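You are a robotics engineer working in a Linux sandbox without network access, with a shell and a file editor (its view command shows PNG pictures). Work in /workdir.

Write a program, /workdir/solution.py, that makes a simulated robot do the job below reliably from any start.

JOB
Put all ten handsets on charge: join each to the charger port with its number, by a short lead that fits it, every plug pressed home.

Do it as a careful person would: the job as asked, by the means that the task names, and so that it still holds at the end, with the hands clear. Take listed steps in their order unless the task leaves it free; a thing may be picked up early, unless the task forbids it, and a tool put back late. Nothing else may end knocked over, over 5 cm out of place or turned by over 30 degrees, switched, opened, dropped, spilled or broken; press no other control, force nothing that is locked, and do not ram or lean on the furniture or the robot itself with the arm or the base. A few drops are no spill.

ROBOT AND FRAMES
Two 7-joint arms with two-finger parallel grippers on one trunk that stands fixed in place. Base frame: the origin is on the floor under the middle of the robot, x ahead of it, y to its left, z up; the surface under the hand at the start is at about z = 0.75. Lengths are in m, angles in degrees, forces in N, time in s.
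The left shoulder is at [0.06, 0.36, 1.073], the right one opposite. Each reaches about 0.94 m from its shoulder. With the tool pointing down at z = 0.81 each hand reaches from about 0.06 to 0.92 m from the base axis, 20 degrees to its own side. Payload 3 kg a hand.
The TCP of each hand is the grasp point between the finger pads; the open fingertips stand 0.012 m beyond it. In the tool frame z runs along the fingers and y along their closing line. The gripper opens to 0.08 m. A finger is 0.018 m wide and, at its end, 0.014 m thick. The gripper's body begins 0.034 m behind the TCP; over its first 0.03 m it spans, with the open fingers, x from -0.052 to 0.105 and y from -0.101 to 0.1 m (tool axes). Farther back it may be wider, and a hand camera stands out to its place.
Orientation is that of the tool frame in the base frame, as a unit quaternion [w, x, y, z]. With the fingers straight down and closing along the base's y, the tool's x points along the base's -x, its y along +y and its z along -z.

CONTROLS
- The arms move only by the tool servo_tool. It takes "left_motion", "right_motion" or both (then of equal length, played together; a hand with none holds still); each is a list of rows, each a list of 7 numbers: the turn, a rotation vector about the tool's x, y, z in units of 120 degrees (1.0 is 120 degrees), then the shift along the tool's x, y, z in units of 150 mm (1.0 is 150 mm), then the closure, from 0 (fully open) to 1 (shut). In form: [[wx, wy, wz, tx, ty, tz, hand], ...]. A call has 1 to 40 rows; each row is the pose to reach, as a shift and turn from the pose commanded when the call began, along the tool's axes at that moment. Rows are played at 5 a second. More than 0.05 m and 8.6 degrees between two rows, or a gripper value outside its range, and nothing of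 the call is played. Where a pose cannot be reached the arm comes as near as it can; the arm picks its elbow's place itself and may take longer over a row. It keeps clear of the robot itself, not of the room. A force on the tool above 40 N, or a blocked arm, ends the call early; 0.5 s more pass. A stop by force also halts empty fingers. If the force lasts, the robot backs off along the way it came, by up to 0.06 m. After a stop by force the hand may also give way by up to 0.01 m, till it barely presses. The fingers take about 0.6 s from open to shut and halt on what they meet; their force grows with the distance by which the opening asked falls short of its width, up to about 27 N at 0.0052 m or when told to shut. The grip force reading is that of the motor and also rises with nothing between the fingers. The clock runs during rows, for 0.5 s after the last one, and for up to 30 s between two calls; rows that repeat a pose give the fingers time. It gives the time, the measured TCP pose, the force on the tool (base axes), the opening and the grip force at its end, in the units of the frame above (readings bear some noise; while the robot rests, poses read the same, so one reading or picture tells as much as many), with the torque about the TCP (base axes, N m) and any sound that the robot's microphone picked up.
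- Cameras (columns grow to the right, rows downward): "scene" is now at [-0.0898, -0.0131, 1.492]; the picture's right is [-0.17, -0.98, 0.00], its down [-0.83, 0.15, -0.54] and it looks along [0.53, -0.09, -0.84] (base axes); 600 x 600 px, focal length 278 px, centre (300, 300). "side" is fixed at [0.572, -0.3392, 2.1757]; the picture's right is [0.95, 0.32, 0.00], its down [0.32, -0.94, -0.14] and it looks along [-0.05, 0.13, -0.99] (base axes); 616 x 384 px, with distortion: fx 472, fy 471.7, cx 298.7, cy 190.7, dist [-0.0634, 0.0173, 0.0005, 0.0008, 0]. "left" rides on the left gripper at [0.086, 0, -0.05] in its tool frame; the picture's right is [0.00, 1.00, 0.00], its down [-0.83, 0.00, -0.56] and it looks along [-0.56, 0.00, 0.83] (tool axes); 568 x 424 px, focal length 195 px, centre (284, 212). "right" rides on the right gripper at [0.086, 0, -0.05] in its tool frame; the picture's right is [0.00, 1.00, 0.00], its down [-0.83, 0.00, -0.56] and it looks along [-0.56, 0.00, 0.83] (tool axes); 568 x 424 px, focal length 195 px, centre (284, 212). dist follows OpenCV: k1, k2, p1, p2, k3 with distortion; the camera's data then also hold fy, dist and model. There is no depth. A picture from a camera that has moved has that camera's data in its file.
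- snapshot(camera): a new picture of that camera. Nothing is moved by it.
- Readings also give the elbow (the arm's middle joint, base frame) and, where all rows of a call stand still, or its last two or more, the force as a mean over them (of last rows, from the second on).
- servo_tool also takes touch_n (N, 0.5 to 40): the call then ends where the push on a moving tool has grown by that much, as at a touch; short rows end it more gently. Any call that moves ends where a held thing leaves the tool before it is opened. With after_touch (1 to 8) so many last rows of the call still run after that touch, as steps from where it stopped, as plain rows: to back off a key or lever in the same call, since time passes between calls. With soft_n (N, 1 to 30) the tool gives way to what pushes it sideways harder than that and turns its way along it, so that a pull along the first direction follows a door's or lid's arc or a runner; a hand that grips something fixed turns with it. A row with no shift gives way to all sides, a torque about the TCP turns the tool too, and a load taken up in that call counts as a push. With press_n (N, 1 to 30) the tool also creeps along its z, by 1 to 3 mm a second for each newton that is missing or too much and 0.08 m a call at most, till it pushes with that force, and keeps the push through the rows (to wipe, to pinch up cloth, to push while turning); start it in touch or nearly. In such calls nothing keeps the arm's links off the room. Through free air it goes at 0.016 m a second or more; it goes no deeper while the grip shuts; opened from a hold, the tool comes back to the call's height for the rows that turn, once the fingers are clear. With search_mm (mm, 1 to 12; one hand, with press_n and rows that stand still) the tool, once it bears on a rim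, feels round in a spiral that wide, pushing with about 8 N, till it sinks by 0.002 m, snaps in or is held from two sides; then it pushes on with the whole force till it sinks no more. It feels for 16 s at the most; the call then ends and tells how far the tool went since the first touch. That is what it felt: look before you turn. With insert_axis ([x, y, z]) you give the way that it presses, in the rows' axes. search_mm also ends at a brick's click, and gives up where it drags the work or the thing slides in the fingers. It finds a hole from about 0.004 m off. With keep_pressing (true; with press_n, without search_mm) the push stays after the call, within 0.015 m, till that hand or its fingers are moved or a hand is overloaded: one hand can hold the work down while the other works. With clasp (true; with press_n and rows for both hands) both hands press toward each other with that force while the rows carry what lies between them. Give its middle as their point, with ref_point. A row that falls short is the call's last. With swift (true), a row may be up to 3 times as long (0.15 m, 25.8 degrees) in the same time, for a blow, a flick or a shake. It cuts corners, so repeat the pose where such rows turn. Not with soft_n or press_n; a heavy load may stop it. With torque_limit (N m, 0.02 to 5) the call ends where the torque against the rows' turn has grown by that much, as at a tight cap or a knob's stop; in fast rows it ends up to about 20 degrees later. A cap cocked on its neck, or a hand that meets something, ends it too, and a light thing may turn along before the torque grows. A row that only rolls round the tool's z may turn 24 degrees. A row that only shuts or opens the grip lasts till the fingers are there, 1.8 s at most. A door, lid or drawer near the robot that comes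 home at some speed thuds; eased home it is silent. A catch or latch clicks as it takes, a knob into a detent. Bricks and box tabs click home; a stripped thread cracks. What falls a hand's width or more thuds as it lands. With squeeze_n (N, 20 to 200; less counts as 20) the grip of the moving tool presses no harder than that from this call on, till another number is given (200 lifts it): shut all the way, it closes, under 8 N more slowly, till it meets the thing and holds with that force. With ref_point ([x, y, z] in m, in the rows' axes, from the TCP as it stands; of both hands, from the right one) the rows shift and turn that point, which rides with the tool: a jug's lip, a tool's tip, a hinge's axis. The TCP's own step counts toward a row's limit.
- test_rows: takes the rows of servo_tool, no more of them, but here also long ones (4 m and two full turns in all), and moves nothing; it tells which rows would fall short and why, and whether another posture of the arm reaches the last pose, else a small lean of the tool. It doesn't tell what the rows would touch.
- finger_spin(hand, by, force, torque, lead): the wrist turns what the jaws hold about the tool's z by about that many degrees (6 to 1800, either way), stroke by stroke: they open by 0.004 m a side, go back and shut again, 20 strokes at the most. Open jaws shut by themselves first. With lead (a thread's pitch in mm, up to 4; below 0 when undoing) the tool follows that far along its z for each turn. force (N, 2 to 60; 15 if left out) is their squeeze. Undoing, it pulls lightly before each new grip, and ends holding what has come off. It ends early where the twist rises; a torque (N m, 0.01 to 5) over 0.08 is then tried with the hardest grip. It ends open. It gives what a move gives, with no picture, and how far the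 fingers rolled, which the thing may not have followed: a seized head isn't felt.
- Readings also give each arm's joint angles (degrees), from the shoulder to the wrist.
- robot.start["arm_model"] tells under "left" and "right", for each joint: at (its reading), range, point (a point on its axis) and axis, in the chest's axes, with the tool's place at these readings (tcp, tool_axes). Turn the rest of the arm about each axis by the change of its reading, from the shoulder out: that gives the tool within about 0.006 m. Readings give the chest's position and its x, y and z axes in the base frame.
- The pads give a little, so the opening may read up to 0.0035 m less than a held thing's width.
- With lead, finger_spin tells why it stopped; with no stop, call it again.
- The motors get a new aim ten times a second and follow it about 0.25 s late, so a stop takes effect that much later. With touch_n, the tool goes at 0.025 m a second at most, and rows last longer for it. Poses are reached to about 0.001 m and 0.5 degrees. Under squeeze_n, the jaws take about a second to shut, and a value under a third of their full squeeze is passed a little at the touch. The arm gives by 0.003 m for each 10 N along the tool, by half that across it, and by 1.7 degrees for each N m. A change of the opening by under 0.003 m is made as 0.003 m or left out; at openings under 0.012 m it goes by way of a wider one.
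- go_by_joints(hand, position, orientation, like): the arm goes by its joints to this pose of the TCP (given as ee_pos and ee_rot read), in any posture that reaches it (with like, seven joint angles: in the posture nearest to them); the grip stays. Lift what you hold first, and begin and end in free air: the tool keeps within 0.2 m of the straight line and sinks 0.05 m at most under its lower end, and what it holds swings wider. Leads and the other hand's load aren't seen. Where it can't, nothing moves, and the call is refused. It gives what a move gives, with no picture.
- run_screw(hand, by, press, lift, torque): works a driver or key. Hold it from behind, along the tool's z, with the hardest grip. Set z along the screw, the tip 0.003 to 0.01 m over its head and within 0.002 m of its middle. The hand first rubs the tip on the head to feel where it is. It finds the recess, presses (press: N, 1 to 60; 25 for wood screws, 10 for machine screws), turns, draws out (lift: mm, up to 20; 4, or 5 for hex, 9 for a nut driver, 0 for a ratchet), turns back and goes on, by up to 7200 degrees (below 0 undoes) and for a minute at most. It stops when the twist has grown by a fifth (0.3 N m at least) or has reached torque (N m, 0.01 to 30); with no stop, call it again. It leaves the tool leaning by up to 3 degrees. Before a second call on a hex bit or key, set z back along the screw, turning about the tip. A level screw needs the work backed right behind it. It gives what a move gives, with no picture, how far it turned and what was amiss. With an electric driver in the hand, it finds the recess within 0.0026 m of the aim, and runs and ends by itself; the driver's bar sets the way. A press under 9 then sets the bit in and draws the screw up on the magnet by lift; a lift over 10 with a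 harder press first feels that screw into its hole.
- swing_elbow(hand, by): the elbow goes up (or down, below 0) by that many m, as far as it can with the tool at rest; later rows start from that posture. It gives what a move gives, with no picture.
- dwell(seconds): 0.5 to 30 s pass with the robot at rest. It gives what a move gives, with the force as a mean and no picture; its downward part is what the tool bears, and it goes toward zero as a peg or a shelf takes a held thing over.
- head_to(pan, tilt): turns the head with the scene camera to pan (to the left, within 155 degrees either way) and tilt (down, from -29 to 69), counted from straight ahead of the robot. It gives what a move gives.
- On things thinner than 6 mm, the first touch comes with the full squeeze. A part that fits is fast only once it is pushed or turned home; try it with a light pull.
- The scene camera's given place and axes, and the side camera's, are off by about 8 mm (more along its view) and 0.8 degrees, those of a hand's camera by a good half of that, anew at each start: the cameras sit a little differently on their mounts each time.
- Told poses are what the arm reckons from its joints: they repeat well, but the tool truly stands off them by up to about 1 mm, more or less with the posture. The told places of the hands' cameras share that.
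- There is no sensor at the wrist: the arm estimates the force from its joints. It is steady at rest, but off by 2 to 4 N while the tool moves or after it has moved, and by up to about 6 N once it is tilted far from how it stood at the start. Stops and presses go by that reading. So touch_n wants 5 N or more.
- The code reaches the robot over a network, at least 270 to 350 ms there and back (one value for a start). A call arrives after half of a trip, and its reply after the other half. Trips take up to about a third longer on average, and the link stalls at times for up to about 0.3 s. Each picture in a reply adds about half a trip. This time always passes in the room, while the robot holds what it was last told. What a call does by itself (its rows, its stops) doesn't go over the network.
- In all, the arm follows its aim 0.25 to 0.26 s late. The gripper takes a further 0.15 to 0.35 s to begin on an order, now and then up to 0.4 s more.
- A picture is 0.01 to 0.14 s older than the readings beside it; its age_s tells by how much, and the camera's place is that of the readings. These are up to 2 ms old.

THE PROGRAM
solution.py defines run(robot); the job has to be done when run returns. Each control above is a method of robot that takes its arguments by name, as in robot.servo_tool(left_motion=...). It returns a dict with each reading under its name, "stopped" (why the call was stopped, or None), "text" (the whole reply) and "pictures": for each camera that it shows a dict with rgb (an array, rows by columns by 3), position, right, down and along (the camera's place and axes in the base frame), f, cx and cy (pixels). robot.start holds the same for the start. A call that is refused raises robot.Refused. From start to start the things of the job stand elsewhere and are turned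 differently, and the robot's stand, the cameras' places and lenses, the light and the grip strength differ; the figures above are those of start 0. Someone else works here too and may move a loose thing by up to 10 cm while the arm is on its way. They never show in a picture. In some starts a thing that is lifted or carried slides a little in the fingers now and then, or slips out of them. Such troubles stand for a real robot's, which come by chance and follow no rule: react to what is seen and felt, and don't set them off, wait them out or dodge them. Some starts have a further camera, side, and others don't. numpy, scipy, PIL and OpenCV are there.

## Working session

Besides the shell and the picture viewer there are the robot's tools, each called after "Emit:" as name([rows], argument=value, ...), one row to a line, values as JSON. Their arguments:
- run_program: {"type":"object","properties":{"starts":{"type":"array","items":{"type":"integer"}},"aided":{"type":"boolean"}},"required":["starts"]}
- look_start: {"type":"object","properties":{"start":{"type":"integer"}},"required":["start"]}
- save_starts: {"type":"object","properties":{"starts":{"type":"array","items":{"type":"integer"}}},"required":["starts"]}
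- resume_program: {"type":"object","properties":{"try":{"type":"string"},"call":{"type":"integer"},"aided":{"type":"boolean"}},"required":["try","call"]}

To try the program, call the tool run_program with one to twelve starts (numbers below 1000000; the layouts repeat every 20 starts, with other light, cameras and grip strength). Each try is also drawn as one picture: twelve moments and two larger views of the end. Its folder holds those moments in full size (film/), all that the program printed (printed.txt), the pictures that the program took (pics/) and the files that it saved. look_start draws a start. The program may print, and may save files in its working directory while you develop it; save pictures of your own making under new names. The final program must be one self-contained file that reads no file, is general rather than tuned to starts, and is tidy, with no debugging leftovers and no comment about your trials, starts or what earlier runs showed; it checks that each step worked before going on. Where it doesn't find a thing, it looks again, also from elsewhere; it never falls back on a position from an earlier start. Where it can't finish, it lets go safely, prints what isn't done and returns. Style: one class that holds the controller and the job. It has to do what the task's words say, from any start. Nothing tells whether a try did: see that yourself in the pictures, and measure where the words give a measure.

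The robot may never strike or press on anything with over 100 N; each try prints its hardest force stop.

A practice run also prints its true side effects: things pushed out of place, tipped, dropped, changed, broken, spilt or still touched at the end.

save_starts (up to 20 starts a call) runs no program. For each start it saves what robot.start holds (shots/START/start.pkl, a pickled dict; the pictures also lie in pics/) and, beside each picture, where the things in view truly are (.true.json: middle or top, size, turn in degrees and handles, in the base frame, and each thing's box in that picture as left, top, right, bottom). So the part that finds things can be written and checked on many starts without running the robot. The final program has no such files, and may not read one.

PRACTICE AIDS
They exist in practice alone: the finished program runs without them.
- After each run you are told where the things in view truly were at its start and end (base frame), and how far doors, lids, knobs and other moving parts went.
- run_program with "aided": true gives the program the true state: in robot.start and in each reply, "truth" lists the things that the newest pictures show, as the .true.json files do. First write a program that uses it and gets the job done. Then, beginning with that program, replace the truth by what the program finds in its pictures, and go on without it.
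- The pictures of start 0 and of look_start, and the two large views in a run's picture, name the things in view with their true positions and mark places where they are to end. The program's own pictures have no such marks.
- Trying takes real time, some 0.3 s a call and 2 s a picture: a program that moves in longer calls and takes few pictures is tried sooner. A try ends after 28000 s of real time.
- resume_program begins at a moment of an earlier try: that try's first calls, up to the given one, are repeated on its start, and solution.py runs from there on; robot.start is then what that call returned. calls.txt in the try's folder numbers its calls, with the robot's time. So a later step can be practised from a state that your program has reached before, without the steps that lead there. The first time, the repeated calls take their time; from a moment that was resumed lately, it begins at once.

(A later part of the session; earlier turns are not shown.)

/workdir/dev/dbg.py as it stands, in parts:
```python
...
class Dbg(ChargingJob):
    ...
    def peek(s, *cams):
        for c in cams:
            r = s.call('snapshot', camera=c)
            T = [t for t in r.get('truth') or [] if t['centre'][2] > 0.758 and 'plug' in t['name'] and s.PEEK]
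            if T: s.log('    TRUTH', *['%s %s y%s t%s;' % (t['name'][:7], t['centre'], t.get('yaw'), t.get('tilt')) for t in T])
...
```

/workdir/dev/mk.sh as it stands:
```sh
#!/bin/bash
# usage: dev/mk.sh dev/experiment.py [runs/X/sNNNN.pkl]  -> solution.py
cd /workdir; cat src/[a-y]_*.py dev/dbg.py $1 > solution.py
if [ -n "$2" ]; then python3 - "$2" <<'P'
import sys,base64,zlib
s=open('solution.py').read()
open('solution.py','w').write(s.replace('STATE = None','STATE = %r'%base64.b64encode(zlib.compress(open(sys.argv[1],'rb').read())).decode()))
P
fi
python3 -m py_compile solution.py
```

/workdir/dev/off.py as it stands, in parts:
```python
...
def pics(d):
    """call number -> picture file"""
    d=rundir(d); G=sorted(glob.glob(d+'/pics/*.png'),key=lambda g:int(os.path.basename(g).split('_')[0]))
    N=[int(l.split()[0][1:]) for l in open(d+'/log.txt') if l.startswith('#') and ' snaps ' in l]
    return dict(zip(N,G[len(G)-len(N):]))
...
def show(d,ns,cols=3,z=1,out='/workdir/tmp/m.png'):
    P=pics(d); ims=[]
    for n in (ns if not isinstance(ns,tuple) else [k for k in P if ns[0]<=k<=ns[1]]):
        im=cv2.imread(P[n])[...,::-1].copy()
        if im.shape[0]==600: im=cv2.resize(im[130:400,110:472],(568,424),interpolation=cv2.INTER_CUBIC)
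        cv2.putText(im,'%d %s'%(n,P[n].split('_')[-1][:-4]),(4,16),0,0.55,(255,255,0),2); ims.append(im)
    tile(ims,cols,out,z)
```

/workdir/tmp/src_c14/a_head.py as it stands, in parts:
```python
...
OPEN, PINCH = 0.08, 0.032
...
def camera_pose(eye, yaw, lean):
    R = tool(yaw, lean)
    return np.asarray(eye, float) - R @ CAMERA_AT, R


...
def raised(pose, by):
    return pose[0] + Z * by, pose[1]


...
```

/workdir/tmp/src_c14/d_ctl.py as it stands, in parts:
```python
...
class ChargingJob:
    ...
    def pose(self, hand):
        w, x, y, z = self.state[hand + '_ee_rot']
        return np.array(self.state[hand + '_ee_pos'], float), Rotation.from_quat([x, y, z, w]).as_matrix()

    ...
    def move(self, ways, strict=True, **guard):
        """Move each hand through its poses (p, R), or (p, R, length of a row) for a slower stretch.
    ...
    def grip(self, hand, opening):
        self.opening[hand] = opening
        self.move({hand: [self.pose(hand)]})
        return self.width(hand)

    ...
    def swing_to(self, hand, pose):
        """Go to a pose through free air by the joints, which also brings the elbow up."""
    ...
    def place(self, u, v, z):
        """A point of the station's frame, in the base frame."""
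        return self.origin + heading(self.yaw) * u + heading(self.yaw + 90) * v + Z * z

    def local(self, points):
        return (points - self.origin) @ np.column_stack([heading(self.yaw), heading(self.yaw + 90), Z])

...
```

Emit:
run_program(starts=[74,75,76,41,43,52], aided=true)

```text
start 74: the program ran to its end; ended at 1753 s after 804 calls; force stops 0; side effects: none; picture: runs/038_start74/film.png
truly, at the start (base frame, m): short white lead middle [0.614, 0.273, 0.752]; wide white plug middle [0.604, 0.184, 0.754], turned -82.0 degrees; narrow white plug middle [0.646, 0.19, 0.753], turned 100.0 degrees; short black lead middle [0.286, -0.426, 0.752]; wide black plug middle [0.317, -0.341, 0.754], turned 56.0 degrees; round-pin black plug middle [0.352, -0.364, 0.754], turned -138.0 degrees; short white lead middle [0.501, 0.226, 0.752]; wide white plug middle [0.468, 0.143, 0.754], turned -98.0 degrees; narrow white plug middle [0.509, 0.137, 0.753], turned 85.0 degrees; short white lead middle [0.304, 0.091, 0.752]; wide white plug middle [0.267, 0.01, 0.754], turned -100.0 degrees; narrow white plug middle [0.309, 0.002, 0.753], turned 82.0 degrees; short black lead middle [0.609, -0.446, 0.755]; wide black plug middle [0.607, -0.358, 0.754], turned 87.0 degrees; round-pin black plug middle [0.649, -0.365, 0.754], turned -169.0 degrees; short white lead middle [0.607, -0.514, 0.752]
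truly, at the end (base frame, m): short white lead middle [0.453, -0.09, 0.901]; wide white plug middle [0.432, -0.058, 0.79], turned -89.0 degrees; narrow white plug middle [0.507, -0.058, 0.914], turned 90.0 degrees; short black lead middle [0.474, -0.32, 0.872]; short white lead middle [0.449, -0.125, 0.902]; wide white plug middle [0.432, -0.096, 0.789], turned -90.0 degrees; narrow white plug middle [0.508, -0.096, 0.914], turned 90.0 degrees; short white lead middle [0.446, -0.298, 0.899]; wide white plug middle [0.432, -0.324, 0.79], turned -90.0 degrees; narrow white plug middle [0.508, -0.324, 0.914], turned 90.0 degrees; short black lead middle [0.497, 0.021, 0.87]; wide black plug middle [0.433, -0.02, 0.79], turned -90.0 degrees; round-pin black plug middle [0.509, -0.02, 0.884], turned -92.0 degrees; short white lead middle [0.47, -0.012, 0.895]; wide white plug middle [0.432, 0.018, 0.79], turned -90.0 degrees; narrow white plug middle [0.508, 0.018, 0.914], turned -90.0 degrees
[2, 2, 2, 2, 2, 2, 2, 2, 2, 2] 1753 {'snap': 20} []

start 75: the program ran to its end; ended at 1810 s after 803 calls; force stops 0; side effects: none; picture: runs/038_start75/film.png
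truly, at the start (base frame, m): short white lead middle [0.599, 0.242, 0.753]; wide white plug middle [0.628, 0.158, 0.755], turned -59.0 degrees; narrow white plug middle [0.662, 0.179, 0.753], turned 58.0 degrees; short black lead middle [0.326, -0.55, 0.752]; wide black plug middle [0.287, -0.468, 0.754], turned 102.0 degrees; round-pin black plug middle [0.329, -0.46, 0.754], turned -93.0 degrees; short white lead middle [0.496, 0.246, 0.752]; wide white plug middle [0.452, 0.168, 0.754], turned -106.0 degrees; narrow white plug middle [0.492, 0.156, 0.753], turned 77.0 degrees; short white lead middle [0.312, 0.231, 0.752]; wide white plug middle [0.271, 0.152, 0.754], turned -104.0 degrees; narrow white plug middle [0.311, 0.142, 0.753], turned 79.0 degrees; short black lead middle [0.663, -0.533, 0.752]; wide black plug middle [0.627, -0.45, 0.754], turned 100.0 degrees; round-pin black plug middle [0.668, -0.443, 0.754], turned -94.0 degrees; short white lead middle [0.505, -0.503, 0.752]
truly, at the end (base frame, m): short white lead middle [0.443, -0.225, 0.901]; wide white plug middle [0.432, -0.248, 0.79], turned -90.0 degrees; narrow white plug middle [0.508, -0.248, 0.914], turned 89.0 degrees; short black lead middle [0.476, -0.321, 0.871]; wide black plug middle [0.432, -0.286, 0.79], turned -90.0 degrees; round-pin black plug middle [0.508, -0.286, 0.884], turned -90.0 degrees; short white lead middle [0.448, -0.128, 0.902]; wide white plug middle [0.432, -0.097, 0.79], turned -90.0 degrees; narrow white plug middle [0.508, -0.096, 0.914], turned 89.0 degrees; short white lead middle [0.434, 0.021, 0.902]; wide white plug middle [0.432, 0.018, 0.79], turned -89.0 degrees; narrow white plug middle [0.508, 0.018, 0.915], turned 90.0 degrees; short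 black lead middle [0.475, -0.17, 0.872]; wide black plug middle [0.432, -0.134, 0.79], turned -90.0 degrees; round-pin black plug middle [0.508, -0.134, 0.884], turned -90.0 degrees; short white lead middle [0.474, -0.09, 0.893]
[2, 2, 2, 2, 2, 2, 2, 2, 2, 2] 1809 {'snap': 20, 'pop': 0} []

start 76: the program ran to its end; ended at 2049 s after 949 calls; force stops 0; side effects: none; picture: runs/038_start76/film.png
truly, at the start (base frame, m): short white lead middle [0.637, 0.202, 0.752]; wide white plug middle [0.621, 0.114, 0.754], turned -87.0 degrees; narrow white plug middle [0.663, 0.117, 0.753], turned 96.0 degrees; short black lead middle [0.373, -0.458, 0.753]; wide black plug middle [0.313, -0.392, 0.754], turned 119.0 degrees; round-pin black plug middle [0.349, -0.372, 0.754], turned -61.0 degrees; short white lead middle [0.453, 0.218, 0.752]; wide white plug middle [0.454, 0.129, 0.754], turned -75.0 degrees; narrow white plug middle [0.495, 0.14, 0.753], turned 107.0 degrees; short white lead middle [0.344, 0.207, 0.752]; wide white plug middle [0.296, 0.134, 0.754], turned -111.0 degrees; narrow white plug middle [0.33, 0.118, 0.753], turned 71.0 degrees; short black lead middle [0.631, -0.586, 0.752]; wide black plug middle [0.61, -0.498, 0.754], turned 90.0 degrees; round-pin black plug middle [0.652, -0.498, 0.754], turned -105.0 degrees; short white lead middle [0.596, -0.436, 0.752]
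truly, at the end (base frame, m): short white lead middle [0.639, 0.202, 0.752]; wide white plug middle [0.63, 0.114, 0.754], turned 160.0 degrees; narrow white plug middle [0.663, 0.117, 0.753], turned 97.0 degrees; short black lead middle [0.45, -0.3, 0.885]; wide black plug middle [0.432, -0.286, 0.789], turned -90.0 degrees; round-pin black plug middle [0.508, -0.286, 0.883], turned -90.0 degrees; short white lead middle [0.445, 0.023, 0.898]; wide white plug middle [0.432, 0.018, 0.79], turned 90.0 degrees; narrow white plug middle [0.508, 0.018, 0.914], turned -90.0 degrees; short white lead middle [0.451, -0.146, 0.893]; wide white plug middle [0.432, -0.172, 0.79], turned -89.0 degrees; narrow white plug middle [0.508, -0.172, 0.914], turned 90.0 degrees; short black lead middle [0.473, 0.016, 0.877]; wide black plug middle [0.432, -0.02, 0.79], turned -89.0 degrees; round-pin black plug middle [0.507, -0.02, 0.884], turned 89.0 degrees; short white lead middle [0.471, -0.084, 0.894]
[2, 2, 2, 2, 0, 2, 2, 2, 2, 2] 2049 {'snap': 20, 'pop': 0, 'thud': 4} ['A plug was heard to come out, but no empty hole was seen.']

start 41: the program ran to its end; ended at 2559 s after 1264 calls; force stops 0; side effects: cs lead0 a on the floor; cs lead0 b on the floor; picture: runs/038_start41/film.png
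truly, at the start (base frame, m): short white lead middle [0.577, 0.189, 0.753]; wide white plug middle [0.587, 0.1, 0.754], turned -139.0 degrees; narrow white plug middle [0.626, 0.114, 0.753], turned -115.0 degrees; short black lead middle [0.303, -0.416, 0.755]; wide black plug middle [0.291, -0.324, 0.754], turned 75.0 degrees; round-pin black plug middle [0.332, -0.335, 0.754], turned -113.0 degrees; short white lead middle [0.553, 0.194, 0.754]; wide white plug middle [0.492, 0.127, 0.754], turned -133.0 degrees; narrow white plug middle [0.527, 0.111, 0.754], turned -121.0 degrees; short white lead middle [0.257, 0.25, 0.752]; wide white plug middle [0.276, 0.163, 0.754], turned -64.0 degrees; narrow white plug middle [0.314, 0.182, 0.753], turned 148.0 degrees; short black lead middle [0.65, -0.512, 0.752]; wide black plug middle [0.629, -0.424, 0.754], turned 90.0 degrees; round-pin black plug middle [0.671, -0.424, 0.754], turned -105.0 degrees; short white lead middle [0.506, -0.582, 0.752]
truly, at the end (base frame, m): short white lead middle [0.152, 0.21, 0.034]; wide white plug middle [0.248, 0.15, 0.008], turned -23.0 degrees; narrow white plug middle [0.194, 0.296, 0.005], turned 52.0 degrees; short black lead middle [0.45, -0.308, 0.886]; wide black plug middle [0.432, -0.286, 0.79], turned -90.0 degrees; round-pin black plug middle [0.508, -0.287, 0.884], turned -90.0 degrees; short white lead middle [0.464, -0.141, 0.884]; wide white plug middle [0.432, -0.172, 0.79], turned -90.0 degrees; narrow white plug middle [0.508, -0.172, 0.914], turned 89.0 degrees; short white lead middle [0.459, -0.221, 0.879]; wide white plug middle [0.432, -0.248, 0.79], turned -89.0 degrees; narrow white plug middle [0.509, -0.25, 0.914], turned 90.0 degrees; short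 black lead middle [0.463, -0.052, 0.883]; wide black plug middle [0.432, -0.02, 0.79], turned -90.0 degrees; round-pin black plug middle [0.508, -0.02, 0.884], turned -90.0 degrees; short white lead middle [0.47, -0.131, 0.895]
Traceback (most recent call last):
  File "solution.py", line 1588, in g
    try: r = f(*a, **k)
             ~^^^^^^^^^
  File "solution.py", line 1207, in choose_plug
    raise Setback(f'no loose {colour} lead was found')
<run_path>.Setback: no loose white lead was found

During handling of the above exception, another exception occurred:

Traceback (most recent call last):
  File "solution.py", line 678, in play
    reply = self.call('servo_tool', **guard, **{hand + '_motion': [self.row(hand, *pose) for pose in poses]
  File "solution.py", line 1606, in call
    if s.state['t'] > s.limit: raise RuntimeError('too long')
                               ^^^^^^^^^^^^^^^^^^^^^^^^^^^^^^
RuntimeError: too long

start 43: the program ran to its end; ended at 1685 s after 776 calls; force stops 0; side effects: none; picture: runs/038_start43/film.png
truly, at the start (base frame, m): short white lead middle [0.542, 0.193, 0.753]; wide white plug middle [0.548, 0.101, 0.754], turned -37.0 degrees; narrow white plug middle [0.586, 0.119, 0.753], turned -50.0 degrees; short black lead middle [0.346, -0.429, 0.752]; wide black plug middle [0.318, -0.358, 0.754], turned 101.0 degrees; round-pin black plug middle [0.354, -0.337, 0.754], turned -108.0 degrees; short white lead middle [0.478, 0.259, 0.752]; wide white plug middle [0.475, 0.169, 0.754], turned -78.0 degrees; narrow white plug middle [0.516, 0.178, 0.753], turned 107.0 degrees; short white lead middle [0.386, 0.065, 0.752]; wide white plug middle [0.323, 0.002, 0.754], turned -122.0 degrees;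 narrow white plug middle [0.358, -0.02, 0.753], turned 62.0 degrees; short black lead middle [0.594, -0.455, 0.753]; wide black plug middle [0.608, -0.365, 0.754], turned 60.0 degrees; round-pin black plug middle [0.644, -0.385, 0.754], turned -174.0 degrees; short white lead middle [0.6, -0.557, 0.752]
truly, at the end (base frame, m): short white lead middle [0.437, 0.037, 0.901]; wide white plug middle [0.432, 0.018, 0.79], turned -90.0 degrees; narrow white plug middle [0.508, 0.018, 0.914], turned 90.0 degrees; short black lead middle [0.499, -0.277, 0.86]; wide black plug middle [0.432, -0.286, 0.79], turned -89.0 degrees; round-pin black plug middle [0.508, -0.286, 0.884], turned 90.0 degrees; short white lead middle [0.465, -0.14, 0.888]; wide white plug middle [0.432, -0.172, 0.79], turned -90.0 degrees; narrow white plug middle [0.508, -0.172, 0.914], turned 89.0 degrees; short white lead middle [0.44, -0.302, 0.902]; wide white plug middle [0.432, -0.324, 0.79], turned -90.0 degrees; narrow white plug middle [0.508, -0.324, 0.914], turned 89.0 degrees; short black lead middle [0.452, -0.146, 0.885]; wide black plug middle [0.432, -0.134, 0.789], turned -90.0 degrees; round-pin black plug middle [0.508, -0.134, 0.884], turned -90.0 degrees; short white lead middle [0.467, -0.09, 0.899]
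[2, 2, 2, 2, 2, 2, 2, 2, 2, 2] 1684 {'snap': 20} []

start 52: the program ran to its end; ended at 1761 s after 790 calls; force stops 0; side effects: none; picture: runs/038_start52/film.png
truly, at the start (base frame, m): short white lead middle [0.77, 0.212, 0.752]; wide white plug middle [0.72, 0.143, 0.754], turned -118.0 degrees; narrow white plug middle [0.755, 0.121, 0.753], turned 57.0 degrees; short black lead middle [0.4, -0.438, 0.752]; wide black plug middle [0.367, -0.354, 0.754], turned 98.0 degrees; round-pin black plug middle [0.409, -0.348, 0.754], turned -97.0 degrees; short white lead middle [0.623, 0.212, 0.753]; wide white plug middle [0.615, 0.122, 0.754], turned -140.0 degrees; narrow white plug middle [0.657, 0.13, 0.753], turned 140.0 degrees; short white lead middle [0.413, 0.122, 0.752]; wide white plug middle [0.389, 0.035, 0.754], turned -92.0 degrees; narrow white plug middle [0.431, 0.035, 0.753], turned 91.0 degrees; short black lead middle [0.759, -0.523, 0.752]; wide black plug middle [0.72, -0.442, 0.754], turned 102.0 degrees; round-pin black plug middle [0.761, -0.433, 0.754], turned -92.0 degrees; short white lead middle [0.61, -0.549, 0.754]
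truly, at the end (base frame, m): short white lead middle [0.535, 0.016, 0.904]; wide white plug middle [0.532, 0.018, 0.79], turned -89.0 degrees; narrow white plug middle [0.608, 0.018, 0.914], turned 90.0 degrees; short black lead middle [0.575, -0.323, 0.872]; wide black plug middle [0.532, -0.286, 0.79], turned -90.0 degrees; round-pin black plug middle [0.608, -0.286, 0.884], turned -90.0 degrees; short white lead middle [0.544, -0.269, 0.908]; wide white plug middle [0.532, -0.248, 0.79], turned -89.0 degrees; narrow white plug middle [0.609, -0.249, 0.914], turned 90.0 degrees; short white lead middle [0.552, -0.36, 0.894]; wide white plug middle [0.532, -0.324, 0.79], turned -90.0 degrees; narrow white plug middle [0.608, -0.324, 0.914], turned 90.0 degrees; short black lead middle [0.567, -0.249, 0.883]; wide black plug middle [0.532, -0.21, 0.79], turned -89.0 degrees; round-pin black plug middle [0.608, -0.21, 0.884], turned -90.0 degrees; short white lead middle [0.562, -0.098, 0.899]
[2, 2, 2, 2, 2, 2, 2, 2, 2, 2] 1760 {'snap': 20} []
```

```bash
cd /workdir; dev/lg.sh 038_start76 120 | cut -c1-200
```

```text
26 wide [<slot 9>]
44 fetch [<b wide 0.87 (0.307,-0.383) 120 c56> right]
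61 pick [right <b wide 0.87 (0.299,-0.087) 248 c28> w150 w072 [801.1+]
88 pick [left <b black edge 0.85 (0.309,-0.159) 108 c25> w070 w070 [897.0+]
116 wide [<slot 10>]
120 pick [right <w wide 0.87 (0.303,-0.001) 300 c17> w150 w070 [803.6+]
147 pick [left <w white 0.86 (0.320,-0.157) 98 c43> w109 w059 [926.1+]
172 wide [<slot 7>]
180 fetch [<b wide 0.80 (0.451,-0.426) 94 c56> right]
195 pick [right <b wide 0.88 (0.297,-0.064) 235 c22> w150 w074 [805.6+]
222 pick [left <b black 0.87 (0.310,-0.080) 92 c24> w098 w070 [896.4+]
247 wide [<slot 8>]
254 fetch [<w wide 0.89 (0.362,-0.455) 75 c56> right]
272 pick [right <w wide 0.89 (0.312,-0.065) 324 c12> w150 w074 [803.0+]
299 pick [left <w white 0.86 (0.327,-0.067) 94 c44> w122 w059 [926.2+]
324 wide [<slot 5>]
328 fetch [<b wide 0.84 (0.536,0.111) 280 c56> right]
345 pick [right <b wide 0.89 (0.308,-0.060) 292 c18> w152 w072 [801.9+]
372 pick [left <b black 0.89 (0.336,0.024) 90 c42> w102 w070 [897.1+]
397 wide [<slot 6>]
405 pick [right <w wide 0.82 (0.291,0.118) 250 c56> w150 w072 [802.1+]
   #430  p=[0.3797, -0.1712, 0.9327] w=0.0262 F=[-0.4, -0.5, -0.1]  heard: pop
   #431  p=[0.3796, -0.171, 1.0616] w=0.0262 F=[-1.2, -0.1, -0.2]  heard: pop
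   #432  p=[0.3603, 0.3997, 1.4003] w=0.0262 F=[0.5, 0.0, -0.3]  heard: thud, thud, thud
448 pick [left <w white 0.88 (0.342,-0.010) 87 c43> w117 w059 [928.0+]
486 wide [<slot 2>]
494 fetch [<b wide 0.80 (0.609,-0.487) 90 c56> right]
505 pick [right <b wide 0.88 (0.505,-0.490) 109 c56> w150 w072 [803.2+]
534 pick [left <b black 0.83 (0.251,0.021) 207 c34> w118 w070 [898.5+]
564 wide [<slot 4>]
569 fetch [<w wide 0.85 (0.457,0.117) 285 c56> right]
585 pick [right <w wide 0.90 (0.304,-0.085) 268 c56> w152 w070 [803.5+]
618 lay_anew [<slot 4> -0.090]
626 !!! lay_anew the wide plug was not caught cleanly
640 lay_anew [<slot 4> -0.090]
647 !!! lay_anew the wide plug was not caught cleanly
658 lay_out [<slot 4> <w white edge 0.69 (0.399,0.041) 63 c28>]
663 !!! look_closely the plug is not where it was seen
677 lay_out [<slot 4> <w white 0.60 (0.421,0.078) 59 c39>]
692 pick [left <w white 0.77 (0.324,0.071) 130 c37> w109 w059 [927.0+]
716 wide [<slot 3>]
723 fetch [<w wide 0.80 (0.616,-0.335) 65 c56> right]
734 fetch [<w wide 0.91 (0.568,-0.405) 47 c56> right]
751 pick [right <w wide 0.88 (0.307,0.008) 260 c56> w150 w074 [804.5+]
   #775  p=[0.3768, 0.0119, 0.9352] w=0.0261 F=[-1.3, -0.6, 0.3]  heard: pop, thud
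793 pick [left <w white 0.86 (0.317,0.063) 96 c24> w115 w059 [926.5+]
818 wide [<slot 1>]
821 fetch [<w wide edge 0.89 (0.356,-0.063) 127 c7> right]
   #828  p=[0.3317, 0.2011, 1.0621] w=0.0072 F=[2.1, 0.4, -1.4]  heard: pop
835 fetch [<w white edge 0.88 (0.298,-0.012) 255 c55> right]
852 fetch [<w white edge 0.71 (0.304,-0.296) 275 c56> right]
870 pick [right <w wide edge 0.77 (0.303,0.065) 96 c56> w074 w070 [811.0 3,-2,-3] [R810.2] [809.7 -0,0,-2] [R803.2+]
921 pick [left <w white 0.76 (0.339,0.117) 30 c40> w110 w059 [930.0+]
```

```bash
cd /workdir; dev/lg.sh 038_start41 120 | cut -c1-200
```

```text
26 wide [<slot 9>]
44 fetch [<b wide 0.78 (0.293,-0.315) 76 c56> right]
61 pick [right <b wide 0.78 (0.303,-0.036) 250 c50> w150 w074 [802.0+]
89 pick [left <b black 0.84 (0.315,-0.147) 101 c27> w070 w070 [898.7+]
117 wide [<slot 10>]
126 pick [right <w wide 0.82 (0.280,0.153) 296 c13> w150
   #135  p=[0.282, 0.1521, 0.8965] w=0.0000 F=[0.3, -0.6, -0.3] STOP  7 (right hand): the held thing left the tool
135 !!! wide stopped in row 7 (right hand): the held thing left the tool; the commanded pose is now the measured one
140 wide [<slot 10>]
143 pick [right <w wide 0.81 (0.328,0.106) 276 c14> w150 w072 [802.4+]
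170 pick [left <w white 0.80 (0.338,-0.174) 91 c44> w112 w061 [927.5+]
195 wide [<slot 7>]
203 fetch [<b wide 0.69 (0.501,-0.407) 60 c15> right]
227 pick [right <b wide 0.88 (0.373,0.184) 20 c23> w150 w074 [801.5+]
255 pick [left <b black 0.86 (0.315,-0.084) 70 c30> w101 w070 [896.1+]
280 wide [<slot 8>]
288 fetch [<w wide 0.85 (0.297,0.162) 312 c12> right]
304 pick [right <w wide 0.85 (0.305,-0.036) 271 c53> w150 w070 [804.0+]
331 pick [left <w white 0.85 (0.336,-0.089) 89 c44> w118 w059 [927.2+]
356 wide [<slot 5>]
373 fetch [<b wide edge 0.82 (0.604,0.030) 246 c32> right]
387 fetch [<b wide 0.69 (0.530,0.116) 266 c56> right]
403 fetch [<b wide 0.61 (0.521,0.146) 288 c56> right]
416 fetch [<b wide 0.76 (0.506,0.165) 315 c34> right]
436 fetch [<b wide 0.70 (0.386,0.192) 309 c19> right]
451 pick [right <b wide 0.82 (0.307,-0.036) 282 c23> w150 w072 [802.7+]
478 pick [left <b black 0.84 (0.344,0.031) 83 c42> w101 w070 [897.8+]
503 wide [<slot 6>]
511 fetch [<w wide 0.74 (0.360,0.164) 290 c56> right]
531 pick [right <w wide 0.79 (0.385,0.167) 244 c3> w150
   #538  p=[0.356, -0.0384, 1.0648] w=0.0150 F=[0.3, 0.3, -0.6]  heard: thud, thud w072 [800.6+]
557 pick [left <w white 0.85 (0.316,0.014) 98 c44> w109 w059 [926.7+]
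582 wide [<slot 2>]
593 fetch [<b wide edge 0.75 (0.627,-0.413) 87 c56> right]
606 fetch [<b wide 0.72 (0.509,-0.453) 115 c56> right]
624 pick [right <b wide 0.82 (0.303,-0.033) 242 c56> w150 w070 [808.6 -2,-1,-7] [R805.9+]
654 pick [left <b black 0.82 (0.322,0.078) 88 c29> w122 w070 [898.3+]
682 wide [<slot 4>]
689 pick [right <w wide 0.91 (0.478,-0.483) 93 c56> w152 w074 [801.4+]
719 pick [left <w white 0.86 (0.312,0.055) 90 c44> w109 w059 [926.5+]
744 wide [<slot 3>]
756 fetch [<w wide edge 0.74 (0.285,-0.391) 56 c12> right]
773 pick [right <w wide 0.86 (0.306,-0.061) 261 c56> w150 w070 [804.7+]
801 pick [left <w white 0.85 (0.311,0.099) 93 c43> w110 w059 [929.1+]
826 wide [<slot 1>]
879 !!! choose_plug no loose white lead was found
884 wide [<slot 1>]
942 !!! choose_plug no loose white lead was found
947 wide [<slot 1>]
1005 !!! choose_plug no loose white lead was found
1010 wide [<slot 1>]
1068 !!! choose_plug no loose white lead was found
1073 wide [<slot 1>]
1131 !!! choose_plug no loose white lead was found
1136 wide [<slot 1>]
1194 !!! choose_plug no loose white lead was found
1199 wide [<slot 1>]
1257 !!! choose_plug no loose white lead was found
```

```bash
cd /workdir; sed -n '/^#422 /,/^#446 /p' runs/038_start76/log.txt | cut -c1-210; sed -n '/^#768 /,/^#778 /p' runs/038_start76/log.txt | cut -c1-210; python3 - <<'P'
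exec(open('/workdir/dev/off.py').read())
P=pics('038_start76'); print([k for k in P if 385<k<450],[k for k in P if 700<k<800])
P
```

```text
#422 t=921.9 r=771 go_by hand=right | p=[0.36, -0.4005, 1.4007] w=0.0322 F=[2.9, 3.1, 0.3] q=[-5, -34, -2, 101, -1, 113, -56] 
<< hand_over None [<held wide face [0.0039 0.     0.0234] w 0.0072> None]
>> seat_wide [left <slot 6>]
#423 t=924.1 r=774 servo left_=6 | p=[0.3377, -0.0123, 1.0528] w=0.0072 F=[-0.6, -0.5, 1.0] q=[12, -25, 45, 144, 2, 43, 54] 
#424 t=926.1 r=776 go_by hand=left | p=[0.3376, -0.0124, 1.0529] w=0.0072 F=[0.1, -1.6, 0.4] q=[43, -18, 14, 144, -17, 44, 68] 
#425 t=930.1 r=782 servo left_=16 | p=[0.4278, -0.1716, 0.8225] w=0.0072 F=[-1.5, 0.5, 1.2] q=[45, 36, 12, 110, -46, 32, 93] 
>>> press_home [left [ 0.4316 -0.1717  0.779 ] 180]
#426 t=930.1 r=783 snaps camer=left 
#427 t=931.7 r=785 servo left_=1 | p=[0.428, -0.1711, 0.8192] w=0.0072 F=[-0.9, -0.4, 1.7] q=[45, 36, 12, 110, -46, 31, 93] 
#428 t=937.4 r=795 servo left_=10 press=20 searc=5 | p=[0.4276, -0.1718, 0.8021] w=0.0072 F=[-0.1, -0.4, 2.5] q=[47, 38, 10, 109, -48, 30, 96] STOP  10 (left hand): sank the left : [-0.0004, 0.0, -0.0071] heard
#429 t=938.9 r=798 servo left_=1 | p=[0.4275, -0.1718, 0.8022] w=0.0261 F=[-0.1, -0.6, 1.6] q=[47, 38, 10, 109, -48, 30, 96] 
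#430 t=941.5 r=802 servo left_=9 | p=[0.3797, -0.1712, 0.9327] w=0.0262 F=[-0.4, -0.5, -0.1] q=[46, 20, 17, 117, -37, 40, 89]  heard: pop
> inspect []
#431 t=943.0 r=803 servo left_=3 | p=[0.3796, -0.171, 1.0616] w=0.0262 F=[-1.2, -0.1, -0.2] q=[44, 9, 20, 112, -26, 53, 79]  heard: pop
#432 t=947.2 r=807 go_by hand=left | p=[0.3603, 0.3997, 1.4003] w=0.0262 F=[0.5, 0.0, -0.3] q=[-5, -34, -1, 101, -1, 113, -56]  heard: thud, thud, thud
#433 t=949.6 r=809 go_by hand=right | p=[0.5316, -0.3423, 1.0593] w=0.0322 F=[1.8, 1.9, 1.5] q=[0, -3, 2, 122, 0, 76, 2] 
#434 t=949.6 r=809 snaps camer=right 
#435 t=951.3 r=810 servo right=2 | p=[0.5319, -0.273, 1.0606] w=0.0322 F=[3.0, 0.4, 3.2] q=[4, -2, 6, 120, 3, 77, 8] 
#436 t=951.3 r=810 snaps camer=right 
#437 t=953.0 r=811 servo right=2 | p=[0.5321, -0.2024, 1.0604] w=0.0322 F=[0.8, 0.9, 1.8] q=[8, 1, 9, 117, 4, 77, 16] 
#438 t=953.0 r=811 snaps camer=right 
#439 t=956.3 r=812 go_by hand=right | p=[0.3601, -0.3999, 1.4001] w=0.0322 F=[3.3, 0.6, 1.9] q=[-5, -34, -1, 101, -1, 113, -57] 
#440 t=959.8 r=814 go_by hand=left | p=[0.532, -0.1032, 1.06] w=0.0262 F=[1.8, 1.3, -0.5] q=[35, 29, 9, 79, 6, 84, 42] 
#441 t=959.8 r=814 snaps camer=left 
#442 t=962.0 r=815 servo left_=2 | p=[0.531, -0.0317, 1.0601] w=0.0322 F=[1.2, 0.1, -1.0] q=[31, 19, 7, 93, 7, 80, 36] 
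#443 t=962.0 r=815 snaps camer=left 
#444 t=963.8 r=816 servo left_=2 | p=[0.5319, 0.0367, 1.0605] w=0.0322 F=[1.4, 0.7, 0.1] q=[27, 12, 6, 102, 7, 78, 30] 
#445 t=963.8 r=816 snaps camer=left 
> plug_in_small [<slot 6>]
>> find_free_end [<slot 6>]
#446 t=966.4 r=818 servo left_=5 | p=[0.3754, -0.0719, 1.0586] w=0.0322 F=[2.6, 0.5, -0.6] q=[35, 6, 14, 111, 14, 76, 45] 
#768 t=1645.3 r=1354 go_by hand=right | p=[0.3603, -0.4005, 1.4002] w=0.0322 F=[2.1, 1.0, 0.6] q=[-5, -34, -2, 101, -1, 113, -56] 
<< hand_over None [<held wide face [0.0039 0.     0.0244] w 0.0074> None]
>> seat_wide [left <slot 3>]
#769 t=1647.7 r=1356 servo left_=6 | p=[0.3382, 0.1025, 1.0554] w=0.0070 F=[-0.9, -2.0, -0.3] q=[22, -36, 23, 155, 8, 52, 37] 
#770 t=1651.7 r=1361 servo left_=16 | p=[0.4265, -0.0587, 0.8231] w=0.0070 F=[-1.9, 0.4, 0.6] q=[4, 34, 45, 127, -77, 37, 108] 
>>> press_home [left [ 0.4316 -0.0577  0.779 ] 180]
#771 t=1651.7 r=1363 snaps camer=left 
#772 t=1653.2 r=1365 servo left_=1 | p=[0.427, -0.058, 0.8207] w=0.0070 F=[-1.4, 0.1, 0.2] q=[4, 34, 45, 126, -77, 38, 108] 
#773 t=1658.0 r=1374 servo left_=10 press=20 searc=5 | p=[0.4272, -0.0585, 0.8045] w=0.0070 F=[-1.4, -0.2, 3.0] q=[6, 36, 42, 126, -81, 37, 112] STOP  10 (left hand): sank the left : [-0.0002, 0.0003, -0.0068] 
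#774 t=1659.5 r=1376 servo left_=1 | p=[0.4272, -0.0585, 0.8044] w=0.0261 F=[-1.5, -0.1, 1.5] q=[6, 36, 42, 126, -81, 37, 112] 
#775 t=1663.2 r=1381 servo left_=14 | p=[0.3768, 0.0119, 0.9352] w=0.0261 F=[-1.3, -0.6, 0.3] q=[-9, -7, 58, 150, -27, 22, 74]  heard: pop, thud
> inspect []
#776 t=1664.7 r=1383 servo left_=3 | p=[0.3765, 0.0115, 1.0595] w=0.0261 F=[-0.6, -1.1, 0.0] q=[10, -24, 41, 145, 0, 40, 50] 
#777 t=1668.2 r=1384 go_by hand=left | p=[0.3599, 0.4004, 1.4] w=0.0261 F=[0.3, -0.7, 0.3] q=[-4, -34, -2, 101, -1, 113, -56] 
#778 t=1670.6 r=1385 go_by hand=right | p=[0.5311, -0.3422, 1.0601] w=0.0322 F=[0.5, 2.0, 1.5] q=[0, -4, 2, 122, 1, 76, 2] 
[392, 397, 400, 405, 410, 426, 434, 436, 438, 441, 443, 445, 448] [711, 716, 719, 723, 726, 734, 738, 751, 755, 771, 779, 781, 783, 786, 788, 790, 793, 797]
```

```bash
cd /workdir; python3 - <<'P'
exec(open('/workdir/dev/off.py').read())
show('038_start76',[392,397,426,436,443,448,711,716,771,786,788,793],3,0.9)
P
```

```text
(no output)
```

View /workdir/tmp/m.png

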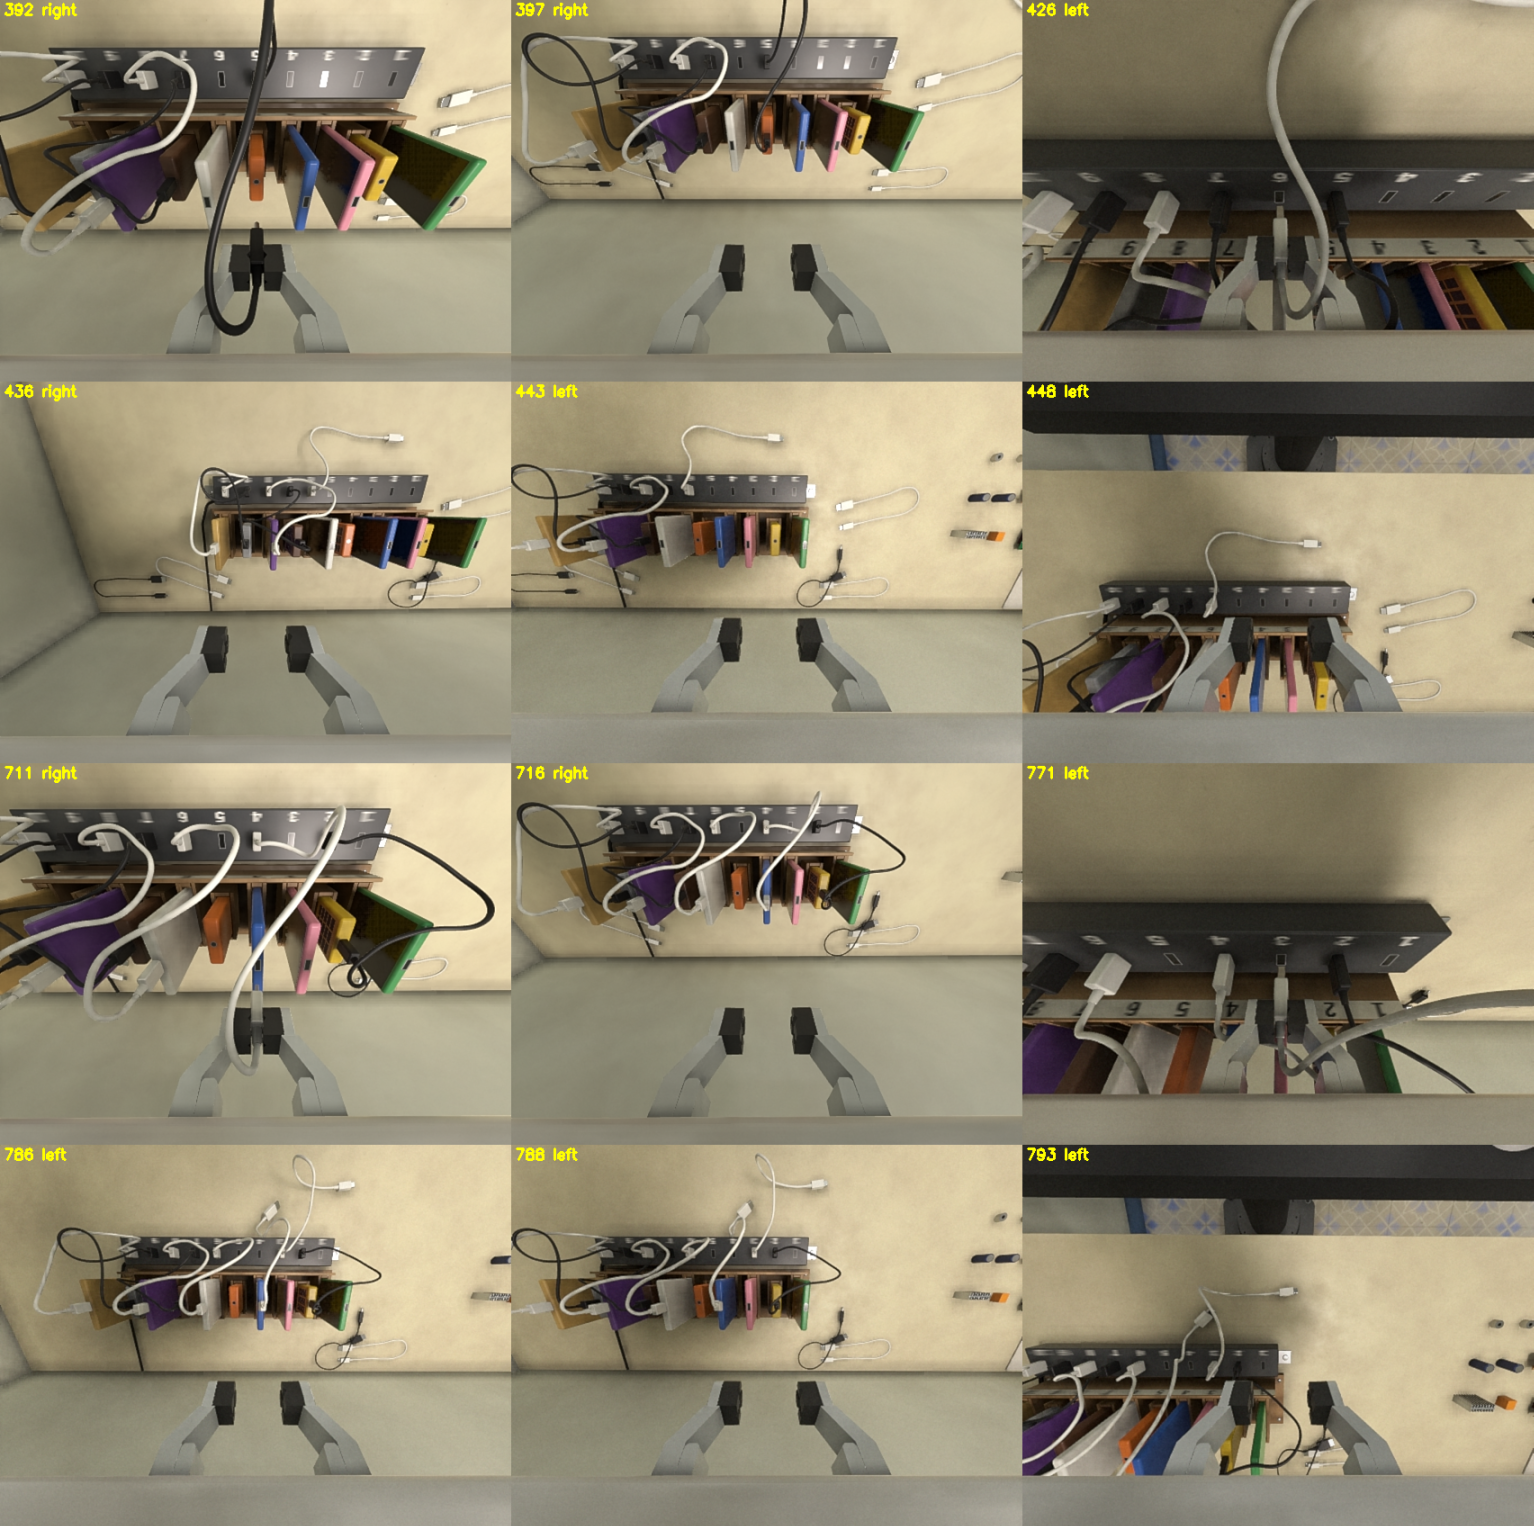

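```bash
cd /workdir; ls runs/036_start40/pics runs/035_start40/pics | head -40; python3 - <<'P'
exec(open('/workdir/dev/off.py').read())
P=pics('036_start40'); print(P.keys())
show('036_start40',list(P)[:9],3,0.9)
P
```

```text
runs/035_start40/pics:
211_left.json
211_left.png
219_left.json
219_left.png
226_right.json
226_right.png

runs/036_start40/pics:
212_left.json
212_left.png
215_left.json
215_left.png
216_right.json
216_right.png
218_scene.json
218_scene.png
224_right.json
224_right.png
230_right.json
230_right.png
231_scene.json
231_scene.png
dict_keys([5, 8, 9, 10, 16, 21, 22])
```

View /workdir/tmp/m.png

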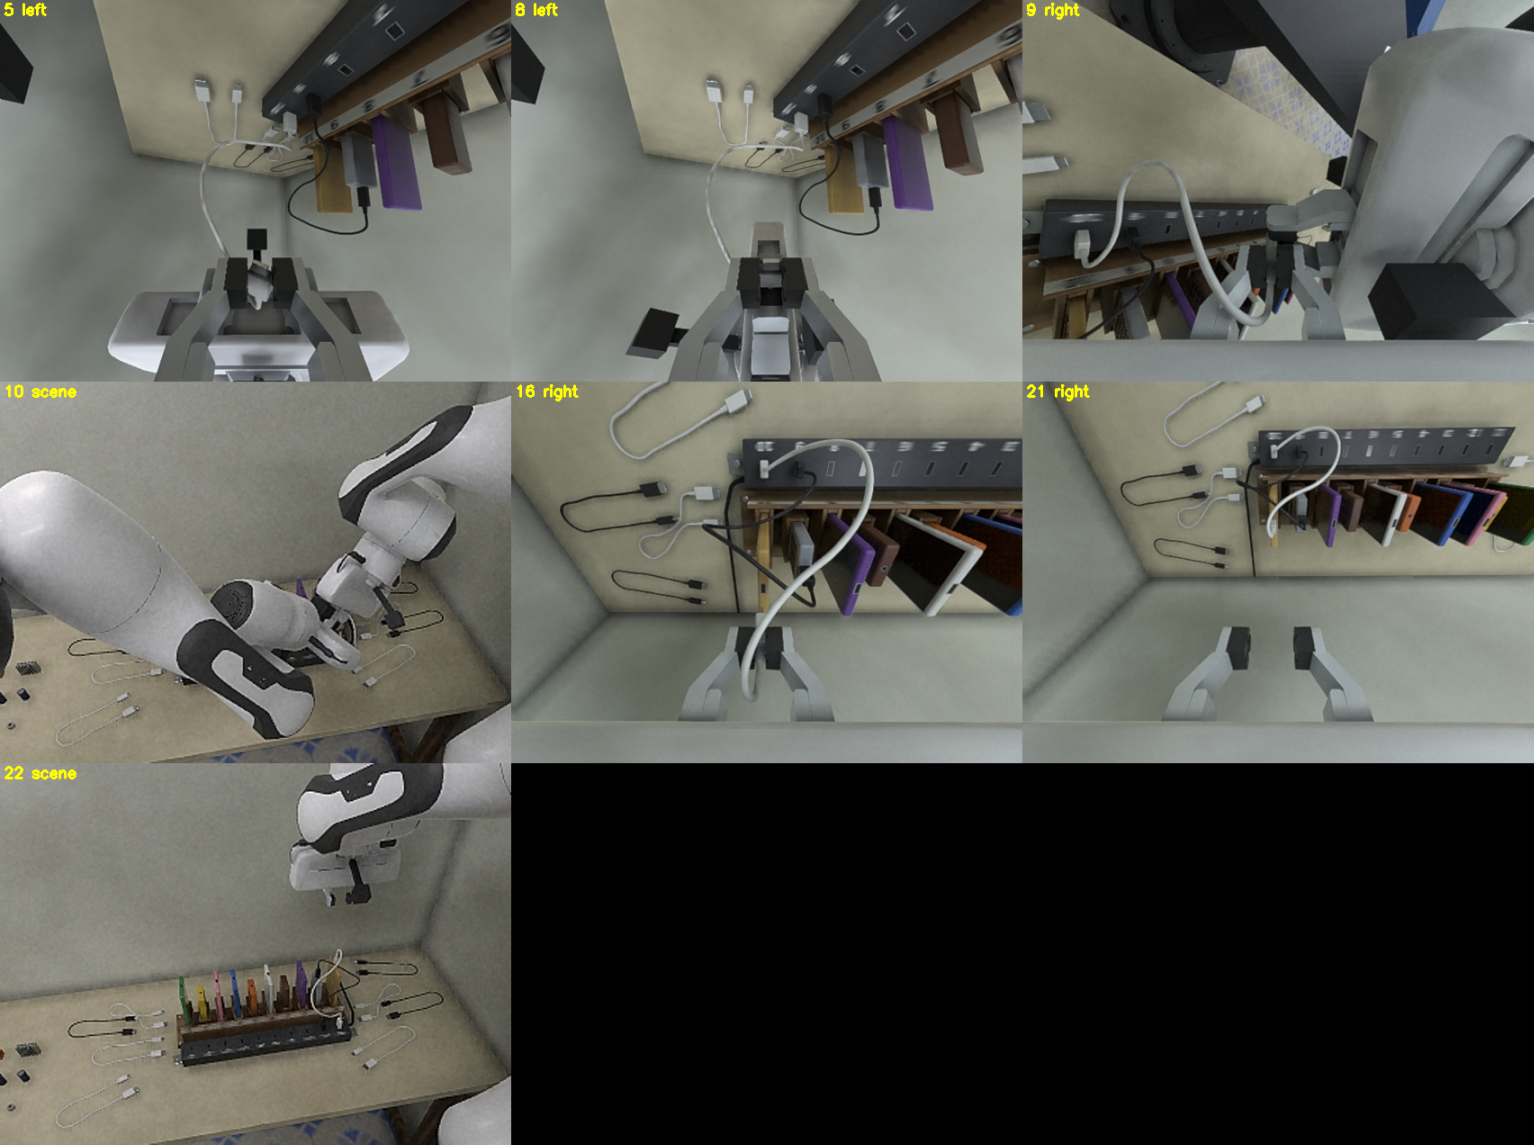

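View /workdir/runs/038_start76/film.png

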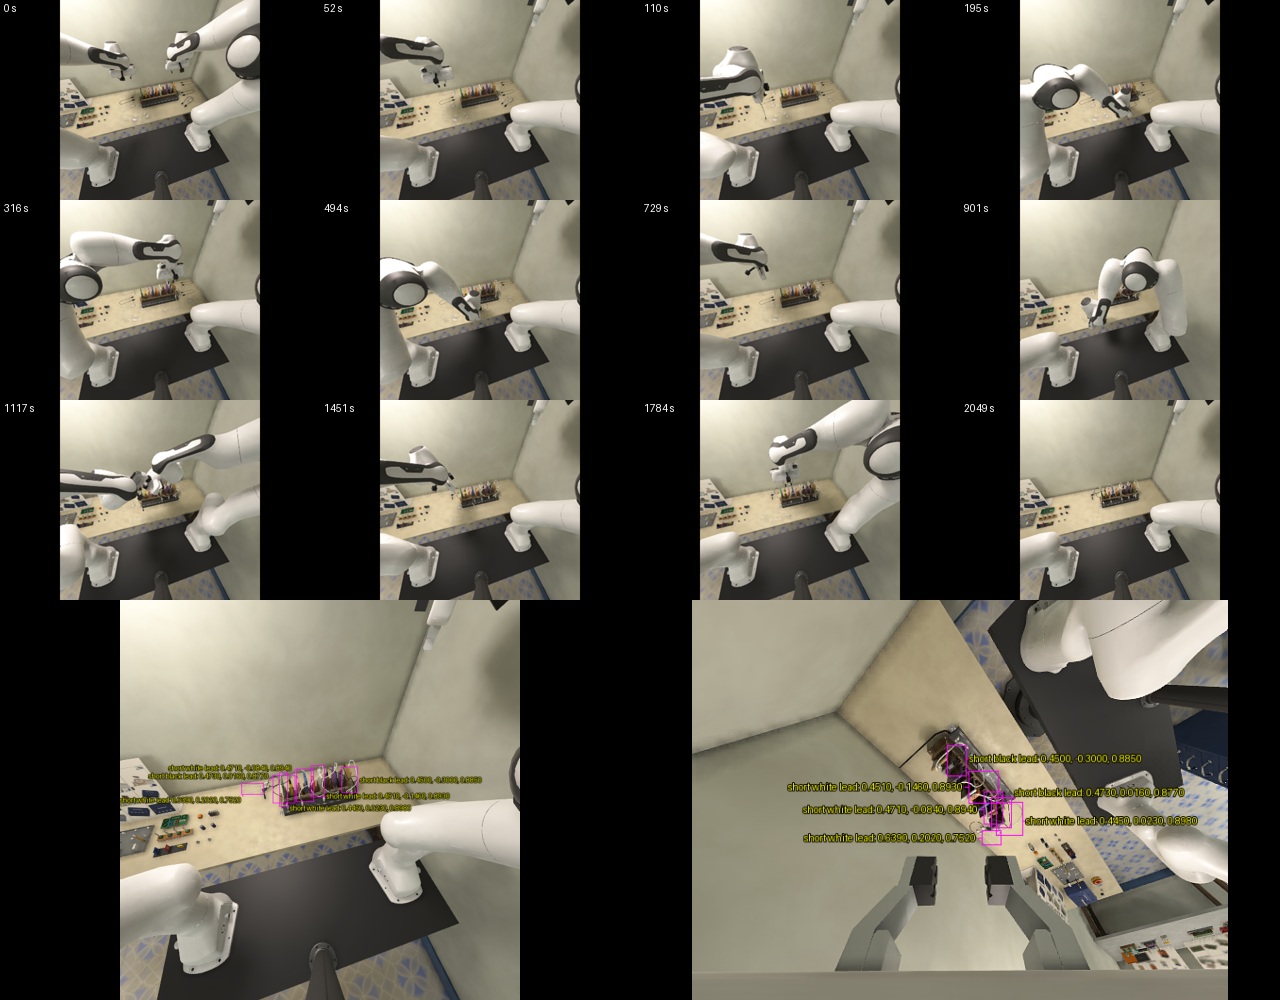

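```bash
cd /workdir; ls runs/038_start76/s04[12]* runs/038_start76/s07[67]*; cat > dev/k6.py <<'P'

STATE = None
STEPS = [(0, 0, 0.003), (-0.014, 0, 0.038), (-0.02, 0, 0.055), (-0.027, 0, 0.075), (-0.034, 0, 0.095)]
WATCH = True
def run(robot):
    j = Dbg(robot)
    import base64, zlib
    vars(j).update(pickle.loads(zlib.decompress(base64.b64decode(STATE))))
    p, R = j.pose('left'); v = j.local(p)[1]
    j.opening['right'] = OPEN; j.opening['left'] = 0
    A = camera_pose(j.place(0.17, v - 0.02, 1.1), 0, 0)
    B = camera_pose(j.place(0.06, v - 0.25, 1.04), -90, 22)
    try:
        if WATCH:
            j.swing_to('right', raised(B, 0.08)); j.move({'right': [B]}, strict=False); j.peek('right')
            B2 = camera_pose(j.place(0.15, v - 0.15, 1.06), -50, 10)
            j.move({'right': [B2]}, strict=False); j.peek('right')
        j.held['left'] = None
        j.grip('left', 0.026)
        F0 = np.array(j.state['left_force'])
        for s in STEPS:
            try: j.move({'left': [(p + j.place(*s) - j.origin, R, 0.004)]}, strict=False, touch_n=6)
            except Setback as e: print(e)
            print(s, np.round(j.local(j.pose('left')[0]) - j.local(p), 3), np.round(j.state['left_force'] - F0, 1), dict(j.heard))
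            if WATCH: j.peek('right')
    except Exception:
        traceback.print_exc(limit=-2)
P
dev/mk.sh dev/k6.py runs/038_start76/s0425.pkl
```

```text
runs/038_start76/s0422.pkl
runs/038_start76/s0425.pkl
runs/038_start76/s0768.pkl
runs/038_start76/s0770.pkl
```

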